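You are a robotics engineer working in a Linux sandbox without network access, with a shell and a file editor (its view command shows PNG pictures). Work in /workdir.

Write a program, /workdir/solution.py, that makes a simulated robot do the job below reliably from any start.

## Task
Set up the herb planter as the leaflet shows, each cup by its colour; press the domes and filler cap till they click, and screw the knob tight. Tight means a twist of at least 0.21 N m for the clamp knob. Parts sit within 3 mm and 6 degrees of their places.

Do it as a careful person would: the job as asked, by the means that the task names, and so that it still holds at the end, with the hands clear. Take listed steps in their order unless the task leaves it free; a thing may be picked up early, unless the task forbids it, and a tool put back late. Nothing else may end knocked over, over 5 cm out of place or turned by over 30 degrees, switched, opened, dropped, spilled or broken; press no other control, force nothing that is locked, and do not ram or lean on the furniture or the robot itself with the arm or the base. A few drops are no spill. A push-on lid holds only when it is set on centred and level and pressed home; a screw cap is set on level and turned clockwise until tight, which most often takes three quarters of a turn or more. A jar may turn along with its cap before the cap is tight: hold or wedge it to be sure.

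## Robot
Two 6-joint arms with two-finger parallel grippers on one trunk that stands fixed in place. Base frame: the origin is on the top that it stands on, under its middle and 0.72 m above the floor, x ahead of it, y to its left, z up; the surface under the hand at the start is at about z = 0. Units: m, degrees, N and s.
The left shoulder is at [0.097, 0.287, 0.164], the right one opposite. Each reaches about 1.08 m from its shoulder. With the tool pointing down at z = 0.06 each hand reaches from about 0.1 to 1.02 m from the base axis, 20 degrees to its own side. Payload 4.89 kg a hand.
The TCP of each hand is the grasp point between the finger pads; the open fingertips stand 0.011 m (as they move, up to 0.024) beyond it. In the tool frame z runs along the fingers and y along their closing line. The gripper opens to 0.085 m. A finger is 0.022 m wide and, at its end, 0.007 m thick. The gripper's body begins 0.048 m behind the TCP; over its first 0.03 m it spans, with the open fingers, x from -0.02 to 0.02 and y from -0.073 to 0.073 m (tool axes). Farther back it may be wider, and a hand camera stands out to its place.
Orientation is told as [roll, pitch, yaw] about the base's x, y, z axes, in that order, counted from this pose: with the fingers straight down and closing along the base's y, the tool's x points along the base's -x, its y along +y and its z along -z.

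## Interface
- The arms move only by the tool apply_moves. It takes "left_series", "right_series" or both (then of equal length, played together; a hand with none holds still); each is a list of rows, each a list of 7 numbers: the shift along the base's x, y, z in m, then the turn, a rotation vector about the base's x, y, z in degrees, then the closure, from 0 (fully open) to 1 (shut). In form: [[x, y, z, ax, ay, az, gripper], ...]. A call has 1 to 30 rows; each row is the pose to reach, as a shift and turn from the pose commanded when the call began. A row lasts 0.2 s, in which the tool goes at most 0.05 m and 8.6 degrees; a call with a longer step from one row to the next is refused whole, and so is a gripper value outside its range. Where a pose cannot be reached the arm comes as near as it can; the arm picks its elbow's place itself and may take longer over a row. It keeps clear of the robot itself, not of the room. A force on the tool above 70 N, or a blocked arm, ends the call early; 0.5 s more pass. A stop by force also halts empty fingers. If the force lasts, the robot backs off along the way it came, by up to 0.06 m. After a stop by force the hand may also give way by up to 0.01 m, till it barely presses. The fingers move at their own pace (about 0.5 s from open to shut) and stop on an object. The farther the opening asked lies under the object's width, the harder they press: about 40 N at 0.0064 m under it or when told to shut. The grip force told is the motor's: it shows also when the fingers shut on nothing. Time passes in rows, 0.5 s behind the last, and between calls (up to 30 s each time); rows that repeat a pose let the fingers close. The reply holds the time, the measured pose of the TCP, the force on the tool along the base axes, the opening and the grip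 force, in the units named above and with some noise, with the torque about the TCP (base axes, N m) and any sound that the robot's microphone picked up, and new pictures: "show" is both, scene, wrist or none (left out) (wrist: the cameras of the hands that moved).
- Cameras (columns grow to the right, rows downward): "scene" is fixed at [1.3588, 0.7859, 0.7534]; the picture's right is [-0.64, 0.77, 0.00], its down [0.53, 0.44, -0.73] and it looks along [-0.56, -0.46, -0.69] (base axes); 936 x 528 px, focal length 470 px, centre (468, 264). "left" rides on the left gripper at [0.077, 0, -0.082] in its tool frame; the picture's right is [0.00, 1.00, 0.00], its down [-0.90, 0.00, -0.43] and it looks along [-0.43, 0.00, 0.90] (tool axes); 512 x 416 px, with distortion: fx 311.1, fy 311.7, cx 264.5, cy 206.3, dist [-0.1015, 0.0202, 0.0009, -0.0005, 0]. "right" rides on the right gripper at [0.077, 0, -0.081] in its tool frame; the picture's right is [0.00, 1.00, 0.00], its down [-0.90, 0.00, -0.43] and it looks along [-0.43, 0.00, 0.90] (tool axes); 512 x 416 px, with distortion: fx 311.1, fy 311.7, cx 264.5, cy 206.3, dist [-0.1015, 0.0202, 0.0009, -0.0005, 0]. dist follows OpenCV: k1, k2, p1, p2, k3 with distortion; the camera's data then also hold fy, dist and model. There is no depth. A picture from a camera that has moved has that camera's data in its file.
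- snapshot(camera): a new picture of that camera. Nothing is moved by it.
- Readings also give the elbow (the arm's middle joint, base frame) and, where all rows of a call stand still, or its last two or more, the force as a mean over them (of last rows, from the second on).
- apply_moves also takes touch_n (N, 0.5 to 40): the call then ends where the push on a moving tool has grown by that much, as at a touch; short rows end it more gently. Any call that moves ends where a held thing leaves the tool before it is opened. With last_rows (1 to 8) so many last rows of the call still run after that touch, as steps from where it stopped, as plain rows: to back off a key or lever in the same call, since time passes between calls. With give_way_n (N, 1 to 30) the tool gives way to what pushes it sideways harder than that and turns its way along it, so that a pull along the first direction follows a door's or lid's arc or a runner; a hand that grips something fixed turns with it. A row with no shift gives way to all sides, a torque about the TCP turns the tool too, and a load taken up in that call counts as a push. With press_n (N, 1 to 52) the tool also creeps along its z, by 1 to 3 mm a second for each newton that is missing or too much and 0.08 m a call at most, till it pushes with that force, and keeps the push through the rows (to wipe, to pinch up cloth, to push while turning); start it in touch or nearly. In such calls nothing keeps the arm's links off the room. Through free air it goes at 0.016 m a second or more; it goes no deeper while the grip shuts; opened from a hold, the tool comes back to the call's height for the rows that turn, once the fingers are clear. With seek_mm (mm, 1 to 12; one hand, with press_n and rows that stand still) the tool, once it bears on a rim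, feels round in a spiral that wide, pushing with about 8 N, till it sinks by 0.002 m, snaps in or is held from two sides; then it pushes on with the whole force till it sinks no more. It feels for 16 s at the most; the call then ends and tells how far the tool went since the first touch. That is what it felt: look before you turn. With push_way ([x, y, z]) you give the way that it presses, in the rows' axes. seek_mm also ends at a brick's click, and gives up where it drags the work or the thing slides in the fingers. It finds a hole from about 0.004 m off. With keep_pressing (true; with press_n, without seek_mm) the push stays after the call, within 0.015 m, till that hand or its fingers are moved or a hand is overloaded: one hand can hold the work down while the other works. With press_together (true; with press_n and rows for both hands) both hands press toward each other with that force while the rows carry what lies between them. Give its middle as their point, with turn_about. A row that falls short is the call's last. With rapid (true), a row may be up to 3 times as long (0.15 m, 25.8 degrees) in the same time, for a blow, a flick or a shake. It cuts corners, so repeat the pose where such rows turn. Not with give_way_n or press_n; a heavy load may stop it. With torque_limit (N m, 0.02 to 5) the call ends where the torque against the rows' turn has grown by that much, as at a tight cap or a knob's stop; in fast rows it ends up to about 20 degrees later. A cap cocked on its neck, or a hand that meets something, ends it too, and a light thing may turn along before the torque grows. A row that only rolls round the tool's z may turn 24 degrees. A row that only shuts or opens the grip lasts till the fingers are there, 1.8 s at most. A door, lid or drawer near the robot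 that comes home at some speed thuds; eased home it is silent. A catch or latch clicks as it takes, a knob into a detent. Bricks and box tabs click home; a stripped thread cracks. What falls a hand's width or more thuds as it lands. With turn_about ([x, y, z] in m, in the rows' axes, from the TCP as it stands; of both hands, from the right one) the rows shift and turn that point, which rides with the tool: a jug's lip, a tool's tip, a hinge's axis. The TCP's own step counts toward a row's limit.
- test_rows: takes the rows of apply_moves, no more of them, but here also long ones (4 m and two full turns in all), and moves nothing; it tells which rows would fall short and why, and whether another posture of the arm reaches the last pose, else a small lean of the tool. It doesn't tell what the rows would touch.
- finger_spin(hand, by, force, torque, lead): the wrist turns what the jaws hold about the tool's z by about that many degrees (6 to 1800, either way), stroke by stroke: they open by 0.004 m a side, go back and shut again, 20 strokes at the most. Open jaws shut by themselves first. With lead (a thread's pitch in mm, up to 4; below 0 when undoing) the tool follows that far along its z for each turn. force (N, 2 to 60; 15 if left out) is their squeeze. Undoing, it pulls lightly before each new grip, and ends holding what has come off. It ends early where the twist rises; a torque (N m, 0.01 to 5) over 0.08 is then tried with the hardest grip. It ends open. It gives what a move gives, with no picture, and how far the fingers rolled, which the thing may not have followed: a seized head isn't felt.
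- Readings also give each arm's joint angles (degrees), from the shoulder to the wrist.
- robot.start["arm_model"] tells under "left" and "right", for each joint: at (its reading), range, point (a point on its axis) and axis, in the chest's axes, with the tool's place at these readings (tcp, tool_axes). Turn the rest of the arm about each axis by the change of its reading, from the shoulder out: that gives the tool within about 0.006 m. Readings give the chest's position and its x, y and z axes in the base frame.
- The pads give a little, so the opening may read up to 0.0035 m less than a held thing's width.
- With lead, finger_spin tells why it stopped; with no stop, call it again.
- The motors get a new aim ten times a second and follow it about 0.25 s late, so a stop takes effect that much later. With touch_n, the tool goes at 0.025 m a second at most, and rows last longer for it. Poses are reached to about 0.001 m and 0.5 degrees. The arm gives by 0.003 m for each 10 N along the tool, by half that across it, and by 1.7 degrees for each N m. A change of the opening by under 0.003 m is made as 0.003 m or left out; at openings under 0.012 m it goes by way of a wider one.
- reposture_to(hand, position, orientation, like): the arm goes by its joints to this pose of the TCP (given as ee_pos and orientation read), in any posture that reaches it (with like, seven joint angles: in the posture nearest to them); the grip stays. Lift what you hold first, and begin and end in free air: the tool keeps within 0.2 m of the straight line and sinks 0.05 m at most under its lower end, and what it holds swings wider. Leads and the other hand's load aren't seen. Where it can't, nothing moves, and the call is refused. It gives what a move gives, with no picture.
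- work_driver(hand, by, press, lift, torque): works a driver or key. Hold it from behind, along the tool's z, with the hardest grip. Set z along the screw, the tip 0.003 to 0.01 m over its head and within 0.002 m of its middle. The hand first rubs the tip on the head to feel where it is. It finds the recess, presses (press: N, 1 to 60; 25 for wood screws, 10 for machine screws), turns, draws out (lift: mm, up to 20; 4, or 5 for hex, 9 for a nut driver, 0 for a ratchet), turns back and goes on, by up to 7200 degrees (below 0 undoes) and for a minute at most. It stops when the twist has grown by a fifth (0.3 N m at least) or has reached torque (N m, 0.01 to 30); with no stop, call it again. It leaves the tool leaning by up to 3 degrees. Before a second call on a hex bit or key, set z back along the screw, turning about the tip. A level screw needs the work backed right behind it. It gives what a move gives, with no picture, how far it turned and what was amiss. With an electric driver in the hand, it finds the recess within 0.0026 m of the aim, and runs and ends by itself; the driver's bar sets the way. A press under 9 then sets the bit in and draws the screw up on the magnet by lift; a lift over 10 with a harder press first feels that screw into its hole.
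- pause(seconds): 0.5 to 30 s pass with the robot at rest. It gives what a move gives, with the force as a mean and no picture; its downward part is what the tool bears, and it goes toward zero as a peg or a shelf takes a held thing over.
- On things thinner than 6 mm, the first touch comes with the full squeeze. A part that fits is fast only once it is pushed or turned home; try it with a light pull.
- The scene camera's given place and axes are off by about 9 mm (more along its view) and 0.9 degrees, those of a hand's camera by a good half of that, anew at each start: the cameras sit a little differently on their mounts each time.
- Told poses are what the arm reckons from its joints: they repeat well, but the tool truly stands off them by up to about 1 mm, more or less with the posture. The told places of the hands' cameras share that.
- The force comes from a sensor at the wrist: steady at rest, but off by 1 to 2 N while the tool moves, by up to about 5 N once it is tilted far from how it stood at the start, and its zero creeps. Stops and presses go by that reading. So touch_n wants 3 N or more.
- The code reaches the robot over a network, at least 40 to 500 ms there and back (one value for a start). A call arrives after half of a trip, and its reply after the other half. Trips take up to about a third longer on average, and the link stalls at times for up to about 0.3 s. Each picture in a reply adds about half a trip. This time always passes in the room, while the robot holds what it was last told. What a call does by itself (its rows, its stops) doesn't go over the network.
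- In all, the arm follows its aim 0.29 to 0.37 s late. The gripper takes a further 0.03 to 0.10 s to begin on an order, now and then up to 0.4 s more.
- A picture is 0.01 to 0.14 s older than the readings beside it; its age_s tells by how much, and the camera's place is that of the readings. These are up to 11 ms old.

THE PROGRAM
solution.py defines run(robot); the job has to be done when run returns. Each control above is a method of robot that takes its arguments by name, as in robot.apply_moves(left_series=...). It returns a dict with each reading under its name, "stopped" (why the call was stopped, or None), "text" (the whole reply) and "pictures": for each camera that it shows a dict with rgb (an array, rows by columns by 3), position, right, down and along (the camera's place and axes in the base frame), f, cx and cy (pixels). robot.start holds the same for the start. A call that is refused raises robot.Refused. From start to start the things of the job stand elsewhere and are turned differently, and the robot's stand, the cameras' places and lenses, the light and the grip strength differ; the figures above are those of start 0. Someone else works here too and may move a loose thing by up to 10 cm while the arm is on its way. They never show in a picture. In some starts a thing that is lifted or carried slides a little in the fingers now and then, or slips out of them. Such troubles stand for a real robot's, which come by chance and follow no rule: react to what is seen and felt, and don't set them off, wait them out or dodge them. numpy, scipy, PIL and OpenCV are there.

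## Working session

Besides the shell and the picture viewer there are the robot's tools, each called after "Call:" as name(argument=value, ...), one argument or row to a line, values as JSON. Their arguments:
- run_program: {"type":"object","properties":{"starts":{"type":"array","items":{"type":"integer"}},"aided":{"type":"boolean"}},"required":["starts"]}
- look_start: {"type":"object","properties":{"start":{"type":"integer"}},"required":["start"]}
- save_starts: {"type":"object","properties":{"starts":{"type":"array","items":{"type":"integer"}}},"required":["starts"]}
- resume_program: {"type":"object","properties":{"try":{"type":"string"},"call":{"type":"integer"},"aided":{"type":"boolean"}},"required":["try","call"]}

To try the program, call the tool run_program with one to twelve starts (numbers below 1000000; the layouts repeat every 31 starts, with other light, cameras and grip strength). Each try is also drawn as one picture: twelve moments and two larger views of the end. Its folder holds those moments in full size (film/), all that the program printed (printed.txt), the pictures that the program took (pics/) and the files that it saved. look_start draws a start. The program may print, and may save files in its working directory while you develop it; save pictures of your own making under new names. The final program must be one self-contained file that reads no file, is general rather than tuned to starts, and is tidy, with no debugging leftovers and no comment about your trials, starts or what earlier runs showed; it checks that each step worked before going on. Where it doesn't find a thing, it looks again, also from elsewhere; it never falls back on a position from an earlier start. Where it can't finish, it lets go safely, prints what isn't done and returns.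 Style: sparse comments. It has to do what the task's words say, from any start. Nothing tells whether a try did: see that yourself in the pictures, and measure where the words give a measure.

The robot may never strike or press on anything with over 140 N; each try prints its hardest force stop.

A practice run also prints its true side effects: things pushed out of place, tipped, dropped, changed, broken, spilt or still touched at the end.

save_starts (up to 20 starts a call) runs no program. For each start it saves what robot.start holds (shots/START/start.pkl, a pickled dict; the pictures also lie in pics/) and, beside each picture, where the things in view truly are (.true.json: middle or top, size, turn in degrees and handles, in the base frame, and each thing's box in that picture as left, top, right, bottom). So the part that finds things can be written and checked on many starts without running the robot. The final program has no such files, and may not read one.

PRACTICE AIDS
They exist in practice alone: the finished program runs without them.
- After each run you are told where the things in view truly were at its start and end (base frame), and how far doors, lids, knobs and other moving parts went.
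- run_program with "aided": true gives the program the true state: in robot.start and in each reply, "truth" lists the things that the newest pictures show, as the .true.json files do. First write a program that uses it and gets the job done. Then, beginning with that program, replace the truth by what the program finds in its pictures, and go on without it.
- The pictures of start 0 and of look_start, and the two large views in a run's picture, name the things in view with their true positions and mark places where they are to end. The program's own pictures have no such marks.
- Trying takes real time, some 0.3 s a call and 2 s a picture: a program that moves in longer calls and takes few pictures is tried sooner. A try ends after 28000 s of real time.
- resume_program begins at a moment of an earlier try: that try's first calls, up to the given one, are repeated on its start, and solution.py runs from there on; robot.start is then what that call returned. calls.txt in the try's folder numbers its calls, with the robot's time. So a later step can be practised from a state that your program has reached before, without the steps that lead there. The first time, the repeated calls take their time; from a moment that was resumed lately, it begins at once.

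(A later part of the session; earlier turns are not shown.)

```bash
cd /workdir && wc -l src/*.py && cat src/i_job.py
```

```text
   189 src/a_geo.py
   133 src/b_shape.py
   100 src/c_parts.py
    85 src/d_fit.py
   178 src/e_arm.py
    42 src/f_see.py
   422 src/g_find.py
   321 src/h_plan.py
   574 src/i_job.py
  2044 total


# ---------------------------------------------------------------- the job

CUP_LEVEL = DECK_THICK - 40.3
SEATS = [Seat("pump", "tank", at(*PUMP_SEAT), 11, peek=(0, 0, 80)),
         Seat("deck", "tank", at(0, 0, DECK_SEAT), 6, peek=(0, 0, 120)),
         *[Seat(colour, "deck", at(*hole, CUP_LEVEL), 40.3, 16, 4) for colour, hole in CUP_HOLES.items()],
         *[Seat("pellet", colour, at(0, 0, 6.5), 50, 46, 12) for colour in CUP_HOLES],
         *[Seat("dome", colour, at(0, 0, 49.5), 20, 8, clicks=True) for colour in CUP_HOLES],
         Seat("stick", "deck", at(*STICK_HOLE, DECK_THICK - 49.7), 49.7, 53, 8),
         Seat("cap", "deck", at(*FILLER_HOLE, DECK_THICK - 9.4), 9.4, 8, 1.5, clicks=True),
         Seat("post", "tank", at(*SOCKET), 40, drop=25, peek=(0, -38, 55)),
         Seat("lamp", "post", at(0, 0, 170), 30, peek=(0, -45, 20)),
         Seat("knob", "post", at(0, 0, 188), 12, drop=12, peek=(0, 0, 48))]
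# Bearing and radius from the shoulder, the hand's spin and its outward lean.
SURVEY = [(10, 0.58, 0, 0), (33, 0.72, 0, 0), (12, 0.76, 55, 0), (28, 0.82, 150, -25), (8, 0.86, 155, -25),
          (4, 0.70, 160, 15), (-14, 0.76, 105, 0), (-18, 0.58, 150, 20), (-45, 0.62, 120, 0), (-72, 0.45, 60, -10),
          (-52, 0.38, -20, -15), (-26, 0.50, 0, -15), (-12, 0.58, -70, -10), (-2, 0.78, -10, 0)]
PECKS = np.vstack([0 * X, circle(1.3, 0, n=5)[[0, 2, 4, 1, 3]], circle(2.5, 0, n=7)[[0, 3, 6, 2, 5, 1, 4]]])
TOUCH = 5


class Mishap(Exception):
    """A step went wrong in a way that another try may mend."""


class NoWay(Mishap):
    """The arm finds no free way to do a step."""


class Job:
    def __init__(self, robot):
        self.robot, self.hand = robot, Hand(robot, "left")
        self.world = World(self.hand.arm.base)
        self.planner = Planner(self.world, self.hand.arm)
        self.mount = self.grey = self.leaflet_place = None
        self.held = self.grip = None

    # ------------------------------------------------------------ moving

    @property
    def span(self):
        return self.grip.width if self.held else self.hand.aperture

    def move(self, poses, touch=None, **options):
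        """Plays poses; tells whether a touch ended them, and raises if anything else did."""
        stopped = self.hand.follow(poses, **options, **({"touch_n": touch} if touch else {}))
        if stopped: note("stopped", stopped[:110] if "as much as was asked" not in stopped else "touch")  # dev
        if self.held and ("left the tool" in (stopped or "") or not self.hand.holds(self.grip.width)):
            thing, self.held = self.held[0], None
            thing.pose = self.hand.pose @ Pose(-thing.shape.middle)
            thing.score = 0
            raise Mishap(f"the {thing.name} slipped out")
        if stopped and "blocked" in stopped:
            self.planner.blocked.append(self.hand.joints)
        if stopped and not (touch and "as much as was asked" in stopped):
            raise Mishap("the hand was stopped")
        return bool(stopped)

    def line(self, goal, step=0.02, rest=0, **options):
        return self.move(between(self.hand.pose, goal, step) + [goal] * rest, **options)

    def settle(self, goal, point=(0, 0, 0), within=0.4 * MM):
        """Corrects the pose till a point that rides with the tool is where it should be."""
        for _ in range(4):
            self.line(goal, rest=1)
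            here = self.hand.pose
            if spread(here(point), goal(point)) < within and np.linalg.norm(turn_of(here.R @ goal.R.T)) < 0.5:
                break

    def travel(self, goal):
        start = self.hand.pose

        def path(a, b):
            return self.planner.path(a, b, self.span, self.held, self.hand.joints)

        poses = path(start, goal)
        for bearing, radius in ((0, 0.7), (-15, 0.65), (-35, 0.55), (10, 0.7)):
            if poses is None:
                spin = wrap(start.toward(goal, 0.5).yaw - 180 - bearing).clip(-150, 150)
                via = self.planner.aloft(bearing, radius, spin)
                legs = path(start, via), path(via, goal)
                poses = legs[0] + legs[1] if all(legs) else None
                note("via", bearing, poses is not None)  # dev
        if poses is None:
            raise NoWay()
        self.move(poses + [goal])

    # ------------------------------------------------------------ looking

    def picture(self):
        view = View(self.robot.snapshot(camera="left")["pictures"]["left"], self.mount, self.grey)
        view.cover(fingers(self.hand.width).silhouette(view, self.hand.pose), 4)
        if self.held:
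            self.check_hold(view)
            view.cover(self.held[0].shape.silhouette(view, self.held[0].pose), 3)
        return view

    def look(self):
        view = self.picture()
        self.world.hide_leaflet(view)
        return view

    def go_to_see(self, point, distance, views=(), near=None, eyes=()):
        eyes = [view.pose.p for view in views] + list(eyes)
        near = self.hand.joints if near is None else near
        for share in (1, 1.2, 0.85, 1.45):
            pose = self.planner.viewpoint(point, share * distance, self.span, near, eyes, self.held)
            if pose:
                return self.travel(pose)
        raise NoWay()

    def look_round(self, point, distance, count):
        views = []
        for _ in range(count):
            self.go_to_see(point, distance, views)
            views.append(self.look())
        return views

    def survey(self):
        """Clears the right arm away, looks over the whole table, calibrates the camera and finds everything."""
        hand, right, world = self.hand, Hand(self.robot, "right"), self.world
        self.line(Pose([*hand.pose.p[:2], 0.36], hand.pose.R), 0.04)
        raised = right.pose.shifted(0.05 * Z)
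        right.follow(between(right.pose, raised) + between(raised, Pose(right.arm.base + [0.29, 0.02, 0.24], DOWN)))
        shots = []
        for goal in (self.planner.aloft(*place) for place in SURVEY):
            ends = hand.joints, hand.arm.inverse(goal.p, goal.R)[0]
            p, R, _, _ = hand.arm.forward(np.linspace(*ends, int(len(between(hand.pose, goal)) * 1.15) + 2))
            self.move([Pose(*pose) for pose in zip(p[1:], R[1:])] + [goal])
            shots.append((self.robot.snapshot(camera="left")["pictures"]["left"], hand.pose))

        def seen():
            views = [View(picture, self.mount, self.grey) for picture, _ in shots]
            for view, (_, pose) in zip(views, shots):
                view.cover(fingers(FULL_OPENING).silhouette(view, pose), 4 if self.mount else 30)
            return views

        self.mount = calibrate(seen())
        self.grey = table_grey(seen())
        views = seen()
        world.map_table(views)
        world.complete(views, ["tank", "tray"])
        correction = Pose(world.height_error(views) * CAMERA.R[2])
        self.mount = self.mount @ correction
        for view in views:
            view.pose = view.pose @ correction
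        world.things = [world.refine(thing.kind, thing.pose, views, [thing]) for thing in world.things]
        world.complete(views, KINDS)
        note("mount", self.mount.p / MM, [(t.name, round(float(t.score), 2)) for t in world.things if t.score < 0.5], len(world.things))  # dev

    def look_for(self, name, around=None):
        """Searches for a missing thing: first about a place, then over the whole table."""
        world, kind, views = self.world, KINDS[name], []
        if around is not None:
            point = with_height(around[:2], world.ground(around[:2]))
            views = self.look_round(point, 0.4, 3)
            found = name == "post" and world.post_in_holder(views) or world.search(kind, views, point, 0.3)
            note("look_for", name, [(t.middle, t.score) for t in found])  # dev
            if found and found[0].score > 0.42:
                world.things += found
                return
        for goal in (self.planner.aloft(*place) for place in SURVEY):
            if self.planner.room(goal.p, goal.R, self.hand.aperture) > 0.01:
                self.travel(goal)
                views.append(self.look())
        self.check_large(views, with_height(world.centre, 0), 1)
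        for thing in [t for t in world.things if t.kind.grips and not t.home]:
            if not world.track(thing, views):
                world.things.remove(thing)
        world.complete(views, KINDS)

    def check_large(self, views, point, radius):
        """Follows the planter and the post, should they have been moved."""
        for thing in [self.world.anchor()] + [t for t in self.world.all("post") if not t.home]:
            if thing and thing.shape.distance(thing.pose.local(point)) < radius and self.world.well_seen(thing, views):
                self.world.track(thing, views)

    def check_around(self, point):
        """Finds anew whatever lies about a place."""
        views = self.look_round(point, 0.36, 3)
        self.check_large(views, point, 0.25)
        for thing in self.world.things:
            loose = thing.kind.grips and not thing.home and not (self.held and thing is self.held[0])
            if loose and spread(thing.middle, point) < 0.18 and self.world.well_seen(thing, views):
                self.world.track(thing, views)

    # ------------------------------------------------------------ picking up

    def choose(self, seat):
        """The loose part of this kind that is nearest to the arm."""
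        loose = [thing for thing in self.world.all(seat.part) if not thing.home]
        for thing in loose:
            if thing.score == 0:
                self.world.things.remove(thing)
                self.look_for(thing.name, thing.middle)
                return self.choose(seat)
        if not loose:
            self.look_for(seat.part)
            loose = [thing for thing in self.world.all(seat.part) if not thing.home]
        if not loose or not self.world.one(seat.host):
            raise Mishap(f"the {seat.part} or the {seat.host} isn't to be seen")
        return min(loose, key=lambda thing: spread(thing.middle, self.world.base) + thing.failures)

    def sight(self, thing, views):
        """Takes another picture of a thing and fits it anew; returns the pictures that still hold."""
        before, views = thing.middle, views[-2:] + [self.look()]
        if not self.world.track(thing, views):
            thing.score = 0
            raise Mishap(f"the {thing.name} is gone")
        note("sight", thing.name, (thing.middle - before) / MM, f"tilt {thing.pose.tilt:.0f} score {thing.score:.2f}")  # dev
        return views if np.linalg.norm(thing.middle - before) < 0.012 else views[-1:]

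    def pick(self, thing, seat):
        hand, planner = self.hand, self.planner
        grip = planner.grip(thing, seat, hand.joints)
        hover = grip and grip.tool @ Pose(-HOVER * Z)
        hand.aim_at(FULL_OPENING)
        hint = {"near": hand.arm.inverse(hover.p, hover.R)[0], "eyes": [hover(CAMERA.p)]} if grip else {}
        self.go_to_see(thing.middle, 0.3, **hint)
        views = self.sight(thing, [])
        self.check_large(views, thing.middle, 0.2)
        for _ in range(4):
            if not planner.can_do(thing, seat):
                raise NoWay()
            grip = planner.grip(thing, seat, hand.joints)
            hover = grip.tool @ Pose(-HOVER * Z)
            if len(views) > 1 and np.linalg.norm(hover.p - hand.pose.p) < 0.03 and len(between(hand.pose, hover)) < 5:
                break
            hand.aim_at(max(grip.opening, 0.06))
            self.travel(hover)
            views = self.sight(thing, views)
        else:
            raise Mishap(f"the {thing.name} can't be made out")
        hand.aim_at(grip.opening)
        self.settle(hover, within=0.8 * MM)
        if self.line(grip.tool, 0.01, touch=TOUCH):
            if np.linalg.norm(hand.pose.p - grip.tool.p) > 0.004:
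                self.line(hover, 0.012)
                thing.missed.append(grip.tool.R)
                self.check_around(thing.middle)
                raise Mishap(f"something is in the way of the {thing.name}")
        if np.linalg.norm(hand.pose.p - grip.tool.p) > 0.0012:
            self.line(grip.tool, rest=1, touch=TOUCH)
        hand.open_to(grip.width - 0.004 if thing.shape.clear else 0)
        note("grip", thing.name, f"tilt {angle_between(grip.tool.axis, -Z):.0f} direct {grip.direct} w {hand.width / MM:.1f}/{grip.width / MM:.1f}", (hand.pose.p - grip.tool.p) / MM, hand.read("force"), hand.read("gripper_force"))  # dev
        if not (hand.holds(grip.width) and -0.006 < hand.width - grip.width < 0.002):
            thing.missed.append(grip.tool.R)
            raise Mishap(f"the {thing.name} isn't gripped well")
        self.grip, self.held = grip, (thing, grip.tool.inv @ thing.kind.plain(thing.pose))
        slid = hand.pose.local(grip.tool.p) * [1, 0, 1]
        self.held = thing, Pose(slid) @ self.held[1]
        self.line(hand.pose.shifted(LIFT * Z), 0.012)

    def check_hold(self, view):
        (thing, hold), tool = self.held, self.hand.pose
        found = in_fingers(view, thing.kind, tool, tool @ hold, tool(self.grip.tool.local(self.grip.point)))
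        thing.pose, thing.score, self.held = found.pose, found.score, (thing, tool.inv @ found.pose)

    # ------------------------------------------------------------ putting down

    def release(self):
        thing, hold = self.held
        thing.pose, self.held = self.hand.pose @ hold, None
        self.hand.open_to(self.grip.width + 0.009)
        here = self.hand.pose
        ways = [0.06 * unit(Z - share * here.axis) for share in (9, 1, 0)]
        rooms = [self.planner.room(here.p + way, here.R, self.hand.aperture)[0] for way in ways]
        self.line(here.shifted(ways[int(np.argmax(np.minimum(rooms, 0.002)))]), 0.012)

    def set_aside(self, seat):
        """Sets the held thing down where it can be taken better."""
        thing, hold = self.held
        tool = self.planner.resting_place(thing, hold, self.grip.width, self.hand.pose, self.hand.joints, seat)
        if tool is None:
            raise NoWay()
        self.travel(tool.shifted(0.04 * Z))
        self.picture()
        if angle_between(self.held[1].axis, hold.axis) > 12:
            raise Mishap(f"the {thing.name} has swung in the fingers")
        goal, here = tool @ hold, self.hand.pose
        R = align(thing.pose.axis, goal.axis) @ here.R
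        tool = Pose(goal.p - R @ self.held[1].p, R)
        self.line(tool.shifted(0.03 * Z))
        self.line(tool.shifted(-0.005 * Z), 0.003, touch=TOUCH - 1)
        note("aside", thing.name, goal.p / MM, f"tilt {goal.tilt:.0f} tool {angle_between(tool.axis, -Z):.0f}", (self.hand.pose.p - tool.p) / MM)  # dev
        self.release()

    def aimed(self, seat):
        """The tool pose nearest to the present one that has the held part on its seat."""
        (thing, hold), goal = self.held, self.planner.goal(seat)
        now = self.hand.pose @ hold
        if thing.kind.period:
            R = max((goal.R @ spin for spin in thing.kind.spins), key=lambda R: np.trace(R.T @ now.R))
        else:
            R = align(now.axis, goal.axis) @ now.R
        return Pose(goal.p, R) @ hold.inv

    def height_left(self, seat):
        return (self.hand.pose @ self.held[1]).p[2] - self.planner.goal(seat).p[2]

    def aim(self, seat):
        """Fits the held part and what takes it in one picture; tells whether that is where it was."""
        thing, hold = self.held
        found = self.world.fix_host(seat, [self.picture()])
        if angle_between(self.held[1].axis, hold.axis) > 8 or np.linalg.norm(self.held[1].p - hold.p) > 0.008:
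            self.grip.direct = angle_between(self.held[1].axis, -Z) < seat.pitch + 10
            raise Mishap(f"the {thing.name} has slid in the fingers")
        return found

    def insert(self, seat):
        thing, hold = self.held
        tool = self.planner.placing(thing, hold, self.grip.width, seat, self.hand.joints, -0.002)
        if tool is None:
            return self.set_aside(seat)
        self.travel(tool.shifted(seat.depth * Z + self.planner.goal(seat).R @ seat.peek))
        if not self.aim(seat):
            self.back_off()
            self.world.track(self.world.anchor(), self.look_round(self.world.anchor().middle, 0.42, 2))
            raise Mishap("the planter isn't where it was")
        self.line(self.aimed(seat).shifted((seat.depth + 0.022) * Z))
        self.line(self.aimed(seat).shifted((seat.depth + 0.007) * Z), 0.005, rest=1, touch=TOUCH)
        if thing.name != "post":
            self.aim(seat)
        self.hand.sounds.clear()
        self.lower(seat)
        if thing.name == "knob":
            self.screw(seat)
        self.release()
        self.confirm(thing, seat)

    def lower(self, seat):
        """Lowers the held part into its seat; where it meets the rim, it is lifted and tried a little to the side."""
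        hand, tool, height = self.hand, self.aimed(seat), seat.depth + 0.003
        for offset in PECKS:
            self.settle(tool.shifted(offset + height * Z), self.held[1].p)
            top = hand.pose
            depths = np.r_[np.arange(1, 25) * MM, np.arange(0.027, 0.08, 0.003)]
            self.move([top.shifted(-depth * Z) for depth in depths[depths < height + 0.003]], touch=3.5)
            left = self.height_left(seat)
            note("down", seat.part, f"left {left / MM:.1f}", ((hand.pose @ self.held[1]).p - self.planner.goal(seat).p)[:2] / MM, hand.read("force"), hand.read("moment"), hand.read("gripper_force"))  # dev
            if left < seat.drop + 0.003:
                return
            height = left + 0.004
            self.line(hand.pose.shifted(0.004 * Z))
        raise Mishap(f"the {seat.part} doesn't go in")

    def press_home(self, thing, seat):
        """Presses on top of a part with the shut fingers till it clicks; tells whether they met it."""
        hand, top = self.hand, thing.shape.corners[:, 2].max()
        tool = self.planner.placing(thing, Pose((top + fingertip(0)) * Z, DOWN).inv, 0, seat, hand.joints, -0.002)
        if tool is None:
            raise NoWay()
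        hand.open_to(0)
        self.travel(tool.shifted(0.025 * Z))
        self.settle(tool.shifted(0.012 * Z), within=0.8 * MM)
        met = self.line(hand.pose.shifted(-0.017 * Z), 0.002, touch=4)
        note("top", f"left {(hand.pose.p - tool.p) / MM}", hand.read("force"))  # dev
        for force in (30, 42, 52):
            if met and not hand.clicked:
                self.move([hand.pose] * 8, press_n=force)
                note("press", force, f"left {(hand.pose.p - tool.p) / MM}", hand.said, hand.read("force"))  # dev
        self.line(hand.pose.shifted(0.04 * Z), 0.01)
        hand.aim_at(FULL_OPENING)
        return met

    def roll(self, degrees, step=8, **options):
        """Turns the hand clockwise about the knob's axis; returns why it was stopped, if it was."""
        start = self.hand.pose
        centre = (start @ self.held[1]).p
        angles = np.linspace(0, degrees, int(abs(degrees) / step) + 2)[1:]
        return self.hand.follow([Pose(centre, about_z(-a)) @ Pose(-centre) @ start for a in angles], **options)

    def screw(self, seat):
        hand = self.hand

        def tell(*a):
            note(*a, f"left {self.height_left(seat) / MM:.2f} q {hand.joints[5]:.1f} w {hand.width / MM:.1f}", hand.read("moment") * 100, hand.read("force"), (hand.reading["stopped"] or "")[:70])

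        self.line(hand.pose.shifted(0.002 * Z))
        self.roll(hand.joints[5] - 168)
        tell("back")
        for press in (5, 12, 12):
            self.line(hand.pose.shifted(-0.004 * Z), 0.001, touch=3.5)
            top = self.height_left(seat)
            tell("touch")
            for _ in range(6):
                self.roll(55, press_n=press)
                tell("start", press)
            self.robot.snapshot(camera="left")
            here = hand.pose
            self.line(here.shifted(0.0015 * Z), rest=3)
            tell("eased")
            if self.height_left(seat) < top + 0.0003:
                break
            self.line(here.shifted(0.005 * Z), rest=3)
            tell("pulled")
            self.roll(-330)
        for _ in range(9):
            hand.open_to(0.04)
            self.roll(hand.joints[5] - 168)
            hand.open_to(0)
            tell("regrip")
            if not hand.holds(0.03):
                raise Mishap("lost")
            near = self.height_left(seat) < 0.004
            stopped = self.roll(330, 4 if near else 8, press_n=3, torque_limit=0.12)
            tell("sweep")
            if stopped:
                break
        hand.open_to(0.04)
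        self.roll(hand.joints[5] - 100)
        self.robot.snapshot(camera="left")
        hand.open_to(0)
        for limit in (0.15, 0.22, 0.3, 0.4, 0.5, 0.7):
            tell("before")
            stopped = self.roll(25, 0.7, torque_limit=limit)
            tell("twist", limit)
            hand.open_to(0.04)
            self.robot.snapshot(camera="left")
            hand.open_to(0)
            if not stopped and limit > 0.25:
                break

    def shows_seated(self, thing, seat, views):
        """Whether the pictures show a part on its seat; it is then taken to be there."""
        goal, before = self.planner.goal(seat), thing.pose
        thing.pose = Pose(goal.p, max((goal.R @ spin for spin in thing.kind.spins),
                                      key=lambda R: np.trace(R.T @ before.R)))
        pose, score = self.world.refit(thing, views, [1.5, 1.5, 1.5, 2, 2, 2 * bool(thing.kind.period)])
        distance, angle = apart(thing.kind, pose, thing.pose)
        note("confirm", thing.name, (pose(thing.shape.middle) - thing.middle) / MM, f"tilt {pose.tilt:.1f} yaw {wrap(pose.yaw - thing.pose.yaw):.1f} {score:.2f}")  # dev
        seated = score > 0.3 and distance < (0.008 if "post" in (seat.part, seat.host) else 0.003) and angle < 6
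        thing.pose = goal if seated else before
        return seated

    def confirm(self, thing, seat):
        """Checks that a part has stayed on its seat, and presses it home if it has to click."""
        views = [self.picture()]
        if not self.shows_seated(thing, seat, views) and not self.hand.clicked:
            self.hand.aim_at(FULL_OPENING)
            views = self.look_round(thing.middle, 0.26, 2)
            self.world.fix_host(seat, views)
            if not self.shows_seated(thing, seat, views):
                thing.score *= self.world.track(thing, views)
                raise Mishap(f"the {thing.name} isn't on its seat")
        if seat.clicks and not self.hand.clicked:
            thing.score *= self.press_home(thing, seat)
            if not self.hand.clicked:
                raise Mishap(f"the {thing.name} doesn't click")
        thing.home = True
        if thing.name == "deck":
            thing.kind = SEATED_DECK

    # ------------------------------------------------------------ the leaflet

    def shift_leaflet(self, leaflet, goal):
        """Pinches the leaflet's top edge and carries it, just off the table, to a pose."""
        hand = self.hand
        self.see_leaflet(leaflet)
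        grip = self.planner.leaflet_grip(leaflet, goal)
        if grip is None:
            raise Mishap("the leaflet is out of reach")
        hand.aim_at(0.035)
        self.travel(leaflet.pose @ grip @ Pose(-LIFT * Z))
        if self.line(leaflet.pose @ grip, 0.01, touch=3):
            raise Mishap("the leaflet isn't where it was seen")
        hand.open_to(0)
        note("leaflet grip", hand.width, hand.read("force"), hand.read("moment"))  # dev
        if hand.width > 0.001:
            motion = goal @ leaflet.pose.inv
            start = hand.pose
            end, up = motion @ start, 0.006 * Z
            self.move(between(start, start.shifted(up)) + between(start.shifted(up), end.shifted(up), 0.008))
            note("leaflet carried", hand.width, hand.read("force"), hand.read("moment"))  # dev
            self.line(end, rest=1)
            leaflet.pose = goal
        hand.open_to(0.035)
        self.line(hand.pose @ Pose(-LIFT * Z), 0.012)
        self.see_leaflet(leaflet)

    def see_leaflet(self, leaflet):
        views = []
        self.hand.aim_at(FULL_OPENING)
        for _ in range(2):
            self.go_to_see(leaflet.pose([0, 0.03, 0.14]), 0.38, views)
            views.append(self.picture())
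        before = leaflet.pose  # dev
        found = self.world.track(leaflet, views)
        note("leaflet", found, (leaflet.pose.p - before.p) / MM, leaflet.pose.yaw - before.yaw, leaflet.score)  # dev

    def make_way(self, seat):
        """Moves the leaflet out of the way of the parts that it bars."""
        world, leaflet = self.world, self.world.one("leaflet")
        seats = {s.part: s for s in SEATS[SEATS.index(seat):][::-1] if s.host != "post"}
        jobs = [(t, seats[t.name]) for t in world.things if t.name in seats and not t.home]
        goal = leaflet and self.planner.leaflet_goal(leaflet, jobs)
        if goal:
            self.leaflet_place = self.leaflet_place or leaflet.pose
            self.shift_leaflet(leaflet, goal)
        else:
            self.planner.leaflet_margin = max(self.planner.leaflet_margin - 0.005, -0.011)

    def restore_leaflet(self):
        leaflet = self.world.one("leaflet")
        for _ in range(3):
            if not self.leaflet_place or spread(leaflet.middle, self.leaflet_place(LEAFLET.middle)) < 0.012:
                return
            goals = [self.leaflet_place.toward(leaflet.pose, share) for share in np.arange(0, 1, 0.05)]
            goal = next((pose for pose in goals if self.planner.leaflet_fits(leaflet, pose)), None)
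            if goal:
                self.shift_leaflet(leaflet, goal)

    # ------------------------------------------------------------ the steps

    def back_off(self):
        """Lifts the hand out of whatever it has met."""
        if not self.held and self.hand.read("gripper_force") > 1:
            self.hand.open_to(min(self.hand.width + 0.016, FULL_OPENING))
        here = self.hand.pose
        ways = [0.05 * Z, -0.05 * here.axis] if self.held else [-0.05 * here.axis, 0.05 * Z]
        for way in ways:
            if not np.isnan(self.hand.arm.inverse(here.p + way, here.R)).any():
                return self.line(here.shifted(way), 0.012)

    def do(self, seat):
        """Brings one part home; tells whether that worked."""
        before, failures, thing = sum(thing.home for thing in self.world.things), 0, None
        for _ in range(10):
            try:
                if not self.held:
                    thing = self.choose(seat)
                    self.pick(thing, seat)
                if self.grip.direct and failures < 3:
                    self.insert(seat)
                else:
                    self.set_aside(seat)
                    failures = 0
            except Mishap as mishap:
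                note("MISHAP", type(mishap).__name__, mishap)  # dev
                failures += bool(self.held)
                if thing:
                    thing.failures += 1
                try:
                    self.back_off()
                    if isinstance(mishap, NoWay) and not self.held:
                        self.make_way(seat)
                except Mishap as other:
                    note("MISHAP2", type(other).__name__, other)  # dev
            if sum(thing.home for thing in self.world.things) > before:
                return True
        return False

    def finish(self, seat):
        """Lets go of anything that is still held, puts the leaflet back and lifts the hand clear."""
        for _ in range(3):
            try:
                if self.held:
                    self.set_aside(seat)
                self.restore_leaflet()
                return self.travel(Pose([*self.world.base[:2] + [0.45, -0.1], 0.38], DOWN))
            except Mishap as mishap:
                note("MISHAP3", type(mishap).__name__, mishap)  # dev


def run(robot):
    job = Job(robot)
    job.survey()
    left = list(SEATS)
    while left and job.do(left[0]):
        left.pop(0)
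    job.finish(left and left[0])
    print("Not done: " + ", ".join(seat.part for seat in left) if left else "Done.")
```

```bash
cd /workdir && cat src/h_plan.py
```

```text
# ---------------------------------------------------------------- planning

HOVER, LIFT, FAR = 0.08, 0.045, 0.05
PILLARS = Shape([lathe((70, 0), (70, 900), x=0, y=0)], step=900)


class Seat:
    """Where a part belongs, in the frame of the thing that takes it (lengths in mm).

    depth: how far it goes in; pitch: the most that the tool may lean on it; drop: how early it may be let go;
    clicks: it has to be pressed home; peek: from where over the rim it is aimed."""

    def __init__(self, part, host, place, depth, pitch=0, drop=0, clicks=False, peek=(0, 0, 25)):
        self.part, self.host, self.place, self.pitch, self.clicks = part, host, place, pitch, clicks
        self.depth, self.drop, self.peek = depth * MM, drop * MM, np.array(peek) * MM


class Grip:
    """A tool pose on a thing, with the thing's width there and the opening to come with."""

    def __init__(self, tool, point, width, opening, direct, cost):
        self.tool, self.point, self.width, self.opening = tool, point, width, opening
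        self.direct, self.cost = direct, cost


def holds(kind):
    """Ways to hold a thing, in its own frame: places, axes, grip points, widths and how poor each is."""
    rows = []
    for number, (point, width, bite, line) in enumerate(kind.grips):
        lines = circle(1000, 0, n=48) if line is None else np.array([line, -line])
        pitches = np.arange(-180, 180, 7.5)
        y = np.repeat(lines, len(pitches), 0)
        z = turn(y * np.tile(pitches, len(lines))[:, None]) @ (X if y[0, 2] else -Z)
        x, ones = np.cross(y, z), np.ones(len(y))
        for slide, depth, cost in ((0, bite, 0), (0, 3.5, 5), (5, 4, 8), (-5, 4, 8), (7, 2.5, 25), (-7, 2.5, 25)):
            p = (point + slide * x + depth * z) * MM - fingertip(width * MM) * z
            rows.append((p, np.stack([x, y, z], -1), np.outer(ones, point) * MM, ones * width * MM,
                         ones * (cost + 40 * (number > 0 and not kind.period))))
    return [np.concatenate(column) for column in zip(*rows)]


def stack(poses):
    return np.array([pose.p for pose in poses]), np.array([pose.R for pose in poses])


def degrees_of(cosine):
    return np.degrees(np.arccos(np.clip(cosine, -1, 1)))


class Planner:
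    def __init__(self, world, arm):
        self.world, self.arm = world, arm
        self.blocked, self.leaflet_margin = [], 0.004
        self.own_base = Shape([lathe((85, 0), (85, 240), x=arm.base[0] / MM, y=arm.base[1] / MM)], step=900)

    def gaps(self, centres, radii, skip=(), extra=()):
        """For each row of balls, the least gap to the table and the things, up to FAR."""
        radii = np.broadcast_to(radii, centres.shape[:-1])
        gap = np.minimum(centres[..., 2] - radii, FAR)
        bodies = [(t.kind.body, t.pose) for t in self.world.things if t not in skip]
        for body, pose in bodies + [(shape, Pose()) for shape in extra]:
            local = pose.local(centres)
            outside = np.maximum(np.abs(local - body.middle) - np.ptp(body.corners, axis=0) / 2, 0)
            bound = np.sqrt(np.sum(outside ** 2, -1)) - radii
            near = bound < gap
            if near.any():
                gap[near] = np.minimum(gap[near], np.maximum(bound[near], body.distance(local[near]) - radii[near]))
        return gap.min(-1)

    def room(self, p, R, width, skip=(), held=None):
        """The gap that arm, gripper and load keep in each of these tool poses; -1 where it is out of reach."""
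        p, R = np.reshape(p, (-1, 3)), np.reshape(R, (-1, 3, 3))
        joints = self.arm.inverse(p, R)
        room, good = np.full(len(p), -1.0), np.flatnonzero(~np.isnan(joints[:, 0]))
        balls, leaflets = gripper_balls(width), self.world.all("leaflet")
        others = [thing for thing in self.world.things if thing not in leaflets]
        if held:
            thing, hold = held
            skip = [*skip, thing]
            balls = np.vstack([balls, np.c_[hold(thing.shape.outline), np.zeros(len(thing.shape.outline))]])
        for rows in np.array_split(good, len(good) // 250 + 1) if len(good) else ():
            centres = np.einsum("nij,mj->nmi", R[rows], balls[:, :3]) + p[rows, None]
            _, _, links, radii = self.arm.forward(joints[rows])
            room[rows] = np.min([self.gaps(centres, balls[:, 3], skip, (PILLARS, self.own_base)),
                                 self.gaps(links, radii + 0.004, leaflets + ([held[0]] if held else [])),
                                 self.gaps(links, radii + self.leaflet_margin, others)], 0)
        for blocked in self.blocked:
            room[good] = np.minimum(room[good], (np.abs(joints[good] - blocked)[:, :5].max(1) - 2) / 300)
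        return room

    def room_along(self, p, R, ways, width, skip=()):
        """The least gap over shifted copies of tool poses."""
        return np.min([self.room(p + way, R, width, skip) for way in ways], 0)

    def aloft(self, bearing, radius, spin=0, lean=0):
        """A tool pose high over the table."""
        place = self.arm.base * [1, 1, 0] + about_z(bearing) @ [radius, 0, 0.34 if radius < 0.7 else 0.31]
        return Pose(place, about_z(bearing + spin) @ turn([0, -lean, 0]) @ DOWN)

    def goal(self, seat):
        """The pose of a part on its seat, also while what takes it isn't in place yet."""
        host = self.world.one(seat.host)
        if host.home or host.name == "tank":
            return host.pose @ seat.place
        return self.goal(next(other for other in SEATS if other.part == host.name)) @ seat.place

    def placing(self, thing, hold, width, seat, near, margin=0.001):
        """The best tool pose that puts a held thing on its seat, if there is one."""
        goal = self.goal(seat)
        p, R = stack([goal @ Pose(R=spin) @ hold.inv for spin in thing.kind.spins])
        ways = [Z * (seat.drop + rise) for rise in (0.003, seat.depth, seat.depth + HOVER)]
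        room = self.room_along(p, R, ways, width + 0.01, [thing])
        twist = self.arm.inverse(p, R)[:, 5]
        cost = np.abs(twist - near[5]) / 20 + np.abs(twist) / 40 - np.minimum(room, 0.012) / MM
        best = np.argmin(np.where(room > margin, cost, np.inf))
        return Pose(p[best], R[best]) if room[best] > margin else None

    def can_do(self, thing, seat):
        """Whether the thing can be picked up, and its seat be reached with the plainest hold."""
        point, width, bite, line = thing.kind.grips[0]
        hold = Pose(np.array(point) * MM + (fingertip(width * MM) - bite * MM) * Z, about_z(90) @ DOWN).inv
        near = np.zeros(6)
        return self.placing(thing, hold, width * MM, seat, near) is not None and self.grip(thing, seat, near) is not None

    def grip(self, thing, seat, near):
        """The best way to pick a thing up for its seat, from a hand that stands at the joint angles `near`."""
        pose = thing.kind.plain(thing.pose)
        p, R, points, widths, cost = holds(thing.kind)
        pitch = degrees_of(-R[:, 2, 2])
        p, R = pose(p), pose.R @ R
        tilt, roll = degrees_of(-R[:, 2, 2]), np.abs(90 - degrees_of(R[:, 2, 1]))
        joints = self.arm.inverse(p, R)
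        stages = (pitch > seat.pitch + 1).astype(int) + (pitch > 61) + (pitch > 136)
        cost = (cost + 100 * stages + 0.3 * tilt + np.maximum(tilt - 45, 0) + 0.8 * roll + 0.5 * pitch
                + np.abs(joints[:, 5] - near[5]) / 15 + np.maximum(np.abs(joints[:, 5]) - 150, 0) / 3
                + np.maximum(30 - joints[:, 2], 0))
        for missed in thing.missed:
            cost += 15 * ((np.abs(R[:, :, 1] @ missed[:, 1]) > 0.9) & (R[:, :, 2] @ missed[:, 2] > 0.95))
        order = np.flatnonzero((tilt < 76) & ~np.isnan(cost))
        order = order[np.argsort(cost[order])]
        best = (np.inf, None)
        for batch in np.array_split(order, len(order) // 80 + 1):
            if not len(batch) or cost[batch[0]] > best[0]:
                break
            options = []
            for width, spare in [(width, spare) for width in np.unique(widths[batch]) for spare in (0.016, 0.008)]:
                rows, room = self.approachable(thing, p, R, batch[widths[batch] == width], width, width + spare)
                costs = cost[rows] + 8 * (spare < 0.01) + 2 * np.maximum(0.008 - room, 0) / MM
                options += zip(costs, rows, [width + spare] * len(rows))
            for total, k, opening in sorted(options):
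                if total >= best[0]:
                    break
                tool = Pose(p[k], R[k])
                direct = not stages[k] and self.placing(thing, tool.inv @ pose, widths[k], seat, joints[k]) is not None
                total += 100 * (not stages[k] and not direct)
                if total < best[0]:
                    best = total, Grip(tool, pose(points[k]), widths[k], opening, direct, total)
        return best[1]

    def approachable(self, thing, p, R, rows, width, opening):
        """Those rows of tool poses that the open hand can come to and the shut hand can lift from."""
        room = np.full(len(rows), FAR)
        for back, rise, size in ((0, 0, width), (0, 0, opening), (0.025, 0, opening), (0.05, 0, opening),
                                 (HOVER, 0, opening), (0, LIFT, width)):
            room = np.minimum(room, self.room(p[rows] - back * R[rows, :, 2] + rise * Z, R[rows], size, [thing]))
            rows, room = rows[room > 0.001], room[room > 0.001]
        balls = gripper_balls(opening)
        centres = thing.pose.local(np.einsum("nij,mj->nmi", R[rows], balls[:, :3]) + p[rows, None])
        keep = (thing.shape.distance(centres) - balls[:, 3]).min(1, initial=1) > 0.001
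        return rows[keep], room[keep]

    def resting_places(self, thing, hold, width, here, near):
        """Tool poses that set a held thing down on free ground, as upright as the grip allows."""
        world, kind = self.world, thing.kind
        xy = grid(world.centre, 0.5, 0.025).reshape(-1, 2)
        reach, size = spread(xy, self.arm.base[:2]), 0.03 + kind.shape.size / 2
        xy = xy[(world.inset(xy) > size + 0.02) & (reach > 0.42) & (reach < 0.8)]
        ground = world.ground(xy, 0.02, [thing])
        rim = world.ground(xy[:, None] + circle(size / MM, 0, n=8)[:, :2], 0.02, [thing])
        balls = with_height(xy, ground)[:, None] + np.outer([size + 0.001, size + 0.06], Z)
        gaps = self.gaps(balls, np.array([size, size + 0.03]), [thing])
        cost = spread(xy, here.p[:2]) + 2 * np.abs(spread(xy, self.arm.base[:2]) - 0.68)
        cost += 20 * ground
        cost[(gaps < 0) | (rim != ground[:, None]).any(1)] = np.inf
        upright = angle_between(hold.axis, -Z) < 62
        rests = kind.rests[:1] if upright and kind.rests[0][2, 2] > 0.9 else [r for r in kind.rests if abs(r[2, 2]) < 0.5]
        turns = np.array([about_z(yaw) @ rest @ spin for rest in rests or kind.rests for spin in kind.spins
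                          for yaw in (range(0, 360, 30) if kind.period or abs(rest[2, 2]) < 0.5 else [0])])
        tools = turns @ hold.R.T
        tilt = degrees_of(-tools[:, 2, 2])
        turns, tilt = turns[tilt < tilt.min() + 8], tilt[tilt < tilt.min() + 8]
        while np.isfinite(cost.min()):
            k = cost.argmin()
            cost[spread(xy, xy[k]) < 0.04] = np.inf
            p, R = stack([kind.lying(turned, *xy[k], ground[k]) @ hold.inv for turned in turns])
            room = self.room_along(p, R, [0.003 * Z, HOVER * Z, -HOVER * R[:, :, 2]], width + 0.012, [thing])
            outward = turns[:, :2, 2] @ unit(xy[k] - self.arm.base[:2])
            swing = np.abs(self.arm.inverse(p, R)[:, 5] - near[5])
            poor = np.where(room > 0, tilt + 20 * outward + swing / 15 - np.minimum(room, 0.01) / MM, np.inf)
            if np.isfinite(poor.min()):
                yield Pose(p[poor.argmin()], R[poor.argmin()])

    def resting_place(self, thing, hold, width, here, near, seat):
        """Of the nearest resting places, one where the thing can be taken best for its seat."""
        kept, options = thing.pose, []
        for tool in itertools.islice(self.resting_places(thing, hold, width, here, near), 12):
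            thing.pose = tool @ hold
            grip = self.grip(thing, seat, self.arm.inverse(tool.p, tool.R)[0])
            options.append((grip.cost + 3 * len(options) if grip else np.inf, len(options), tool))
            if min(options)[0] < 3 * len(options) + (20 if thing.pose.tilt < 30 else 150):
                break
        thing.pose = kept
        note("resting", [round(float(o[0])) if o[0] < 1e9 else None for o in options])  # dev
        return min(options)[2] if options else None

    def viewpoint(self, point, distance, width, near, eyes=(), held=None):
        """A tool pose near the joint angles `near` from which the camera sees a point from a new side."""
        bearing = heading(point - self.arm.base)
        R = np.array([about_z(bearing) @ turn([0, -lean, 0]) @ about_z(spin) @ DOWN
                      for lean in (0, 15, 30, 45, -15) for spin in range(0, 360, 20)])
        eye = point - distance * R @ CAMERA.axis
        p = eye - R @ CAMERA.p
        room = self.room(p, R, width, held=held)
        cost = np.abs(self.arm.inverse(p, R) - near).max(1) + degrees_of((eye - point)[:, 2] / distance)
        cost += 2 * np.maximum(0.04 - room, 0) / MM
        cost += 300 * (self.gaps(np.linspace(point + 0.16 * (eye - point), eye, 25, axis=1), 0.0) < 0.004)
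        for other in eyes:
            cost += 8 * np.maximum(25 - degrees_of((eye - point) @ unit(other - point) / distance), 0)
        best = np.argmin(np.where(room > 0.012, cost, np.inf))
        return Pose(p[best], R[best]) if room[best] > 0.012 else None

    def leaflet_grip(self, leaflet, goal):
        """The most central pinch of the leaflet's top edge, in its frame, that can carry it to a goal."""
        down, start = unit([0, -140, -267.5]), leaflet.pose
        across, grips, costs = np.cross(down, X), [], []
        for shift, lean, spin in itertools.product(range(-160, 161, 40), range(-60, 61, 15), (0, 180)):
            R = turn(lean * across) @ np.c_[X, across, down] @ about_z(spin)
            grips.append(Pose(np.array([shift, 141.5, 267.5]) * MM + 0.012 * (down - R[:, 2]), R))
            costs.append(abs(shift) + abs(lean))
        room, twists = FAR, []
        for pose in (goal, start):
            leaflet.pose = pose
            p, R = stack([pose @ grip for grip in grips])
            room = np.minimum(room, self.room_along(p, R, [0 * Z, -LIFT * R[:, :, 2]], 0.035))
            twists.append(self.arm.inverse(p, R)[:, 5])
        costs += 20 * np.maximum(0.006 - room, 0) / MM
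        costs[(room < -0.002) | (np.ptp(twists, axis=0) > 90)] = np.inf
        return grips[costs.argmin()] if np.isfinite(costs.min()) else None

    def leaflet_fits(self, leaflet, pose):
        """Whether the leaflet would stand on the table there, touching nothing."""
        points = pose(LEAFLET.points)
        others = [t for t in self.world.things if t is not leaflet]
        gaps = [t.shape.distance(t.pose.local(points)).min() for t in others]
        gaps += [LEAFLET.distance(pose.local(t.pose(t.shape.outline))).min() for t in others]
        gaps += [shape.distance(points).min() - 0.02 for shape in (PILLARS, self.own_base)]
        return min(gaps) > 0.002 and self.world.inset(pose([0, 0.09, 0])) > 0

    def leaflet_goal(self, leaflet, jobs):
        """The nearest place for the leaflet that frees the most of these parts."""
        start = leaflet.pose
        barred = [job for job in jobs if not self.can_do(*job)]
        leaflet.pose = start.shifted(Z)
        barred, best = [job for job in barred if self.can_do(*job)], (0, None)
        for way in [far * unit(d) for far in (0.02, 0.05, 0.08, 0.11, 0.14, 0.18) for d in (Y, Y + X, Y - X)]:
            leaflet.pose, goal = start, start @ Pose(way + 0.02 * unit(way))
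            if best[0] < len(barred) and self.leaflet_fits(leaflet, goal) and self.leaflet_grip(leaflet, goal):
                leaflet.pose = start @ Pose(way)
                best = max(best, (sum(self.can_do(*job) for job in barred), goal), key=lambda b: b[0])
        leaflet.pose = start
        note("make_way", [t.name for t, _ in barred], best[0], best[1] and start.local(best[1].p) / MM)  # dev
        return best[1]

    def path(self, start, goal, width, held, joints):
        """Poses from start to goal: the joints' own way, each pose raised as far as the things need."""
        ends = self.arm.inverse(*stack([start, goal]))
        if np.isnan(ends[0, 0]):
            ends[0] = joints
        if np.isnan(ends).any():
            return None
        p, R, _, _ = self.arm.forward(np.linspace(*ends, 60))
        turns = Rotation.from_matrix(R[1:] @ R[:-1].swapaxes(1, 2)).magnitude()
        way = np.r_[0, np.cumsum(np.maximum(spread(p[1:], p[:-1]) / 0.025, turns / 0.13) + 1e-6)]
        shares = np.interp(np.linspace(0, way[-1], int(way[-1]) + 2), way, np.linspace(0, 1, 60))
        p, R, _, _ = self.arm.forward(ends[0] + np.outer(shares, ends[1] - ends[0]))
        levels = np.unique(np.r_[np.arange(0.06, 0.47, 0.02), start.p[2], goal.p[2]])
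        places = with_height(np.repeat(p[:, None, :2], len(levels), 1), levels)
        room = self.room(places, np.repeat(R, len(levels), 0), width, held=held).reshape(len(p), -1)
        toll = 1 + (10 * levels if held else 0) + (np.maximum(FAR * (0.6 if held else 1) - room, 0) / 0.005) ** 2
        first, last = np.searchsorted(levels, [start.p[2], goal.p[2]])
        toll[room < 0.002] *= 3
        toll[room < np.clip(min(room[0, first], room[-1, last]) - 0.001, -0.008, 0.002)] = np.inf
        for column, level in ((0, first), (-1, last)):
            if room[column, level] > -1:
                tight = np.isinf(toll[column]) & (room[column] > -1) & (np.abs(levels - levels[level] - 0.02) < 0.021)
                toll[column, tight] = 600
        cells = cheapest(toll, levels, (0, first), (len(p) - 1, last))
        return cells and [Pose(places[cell], R[cell[0]]) for cell in cells[1:-1]] + [goal]


def cheapest(toll, levels, start, goal):
    """The cheapest way through a table of columns and levels."""
    queue, came = [(0.0, start, None)], {}
    while queue:
        total, cell, before = heapq.heappop(queue)
        if cell in came:
            continue
        came[cell] = before
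        if cell == goal:
            cells = [cell]
            while came[cells[-1]]:
                cells.append(came[cells[-1]])
            return cells[::-1]
        for across, up in ((1, 0), (1, 1), (1, -1), (0, 1), (0, -1)):
            column, level = cell[0] + across, cell[1] + up
            if column < len(toll) and 0 <= level < len(levels) and np.isfinite(toll[column, level]):
                length = np.hypot(across, (levels[level] - levels[cell[1]]) / 0.02)
                heapq.heappush(queue, (total + length * toll[column, level], (column, level), cell))
    return None
```

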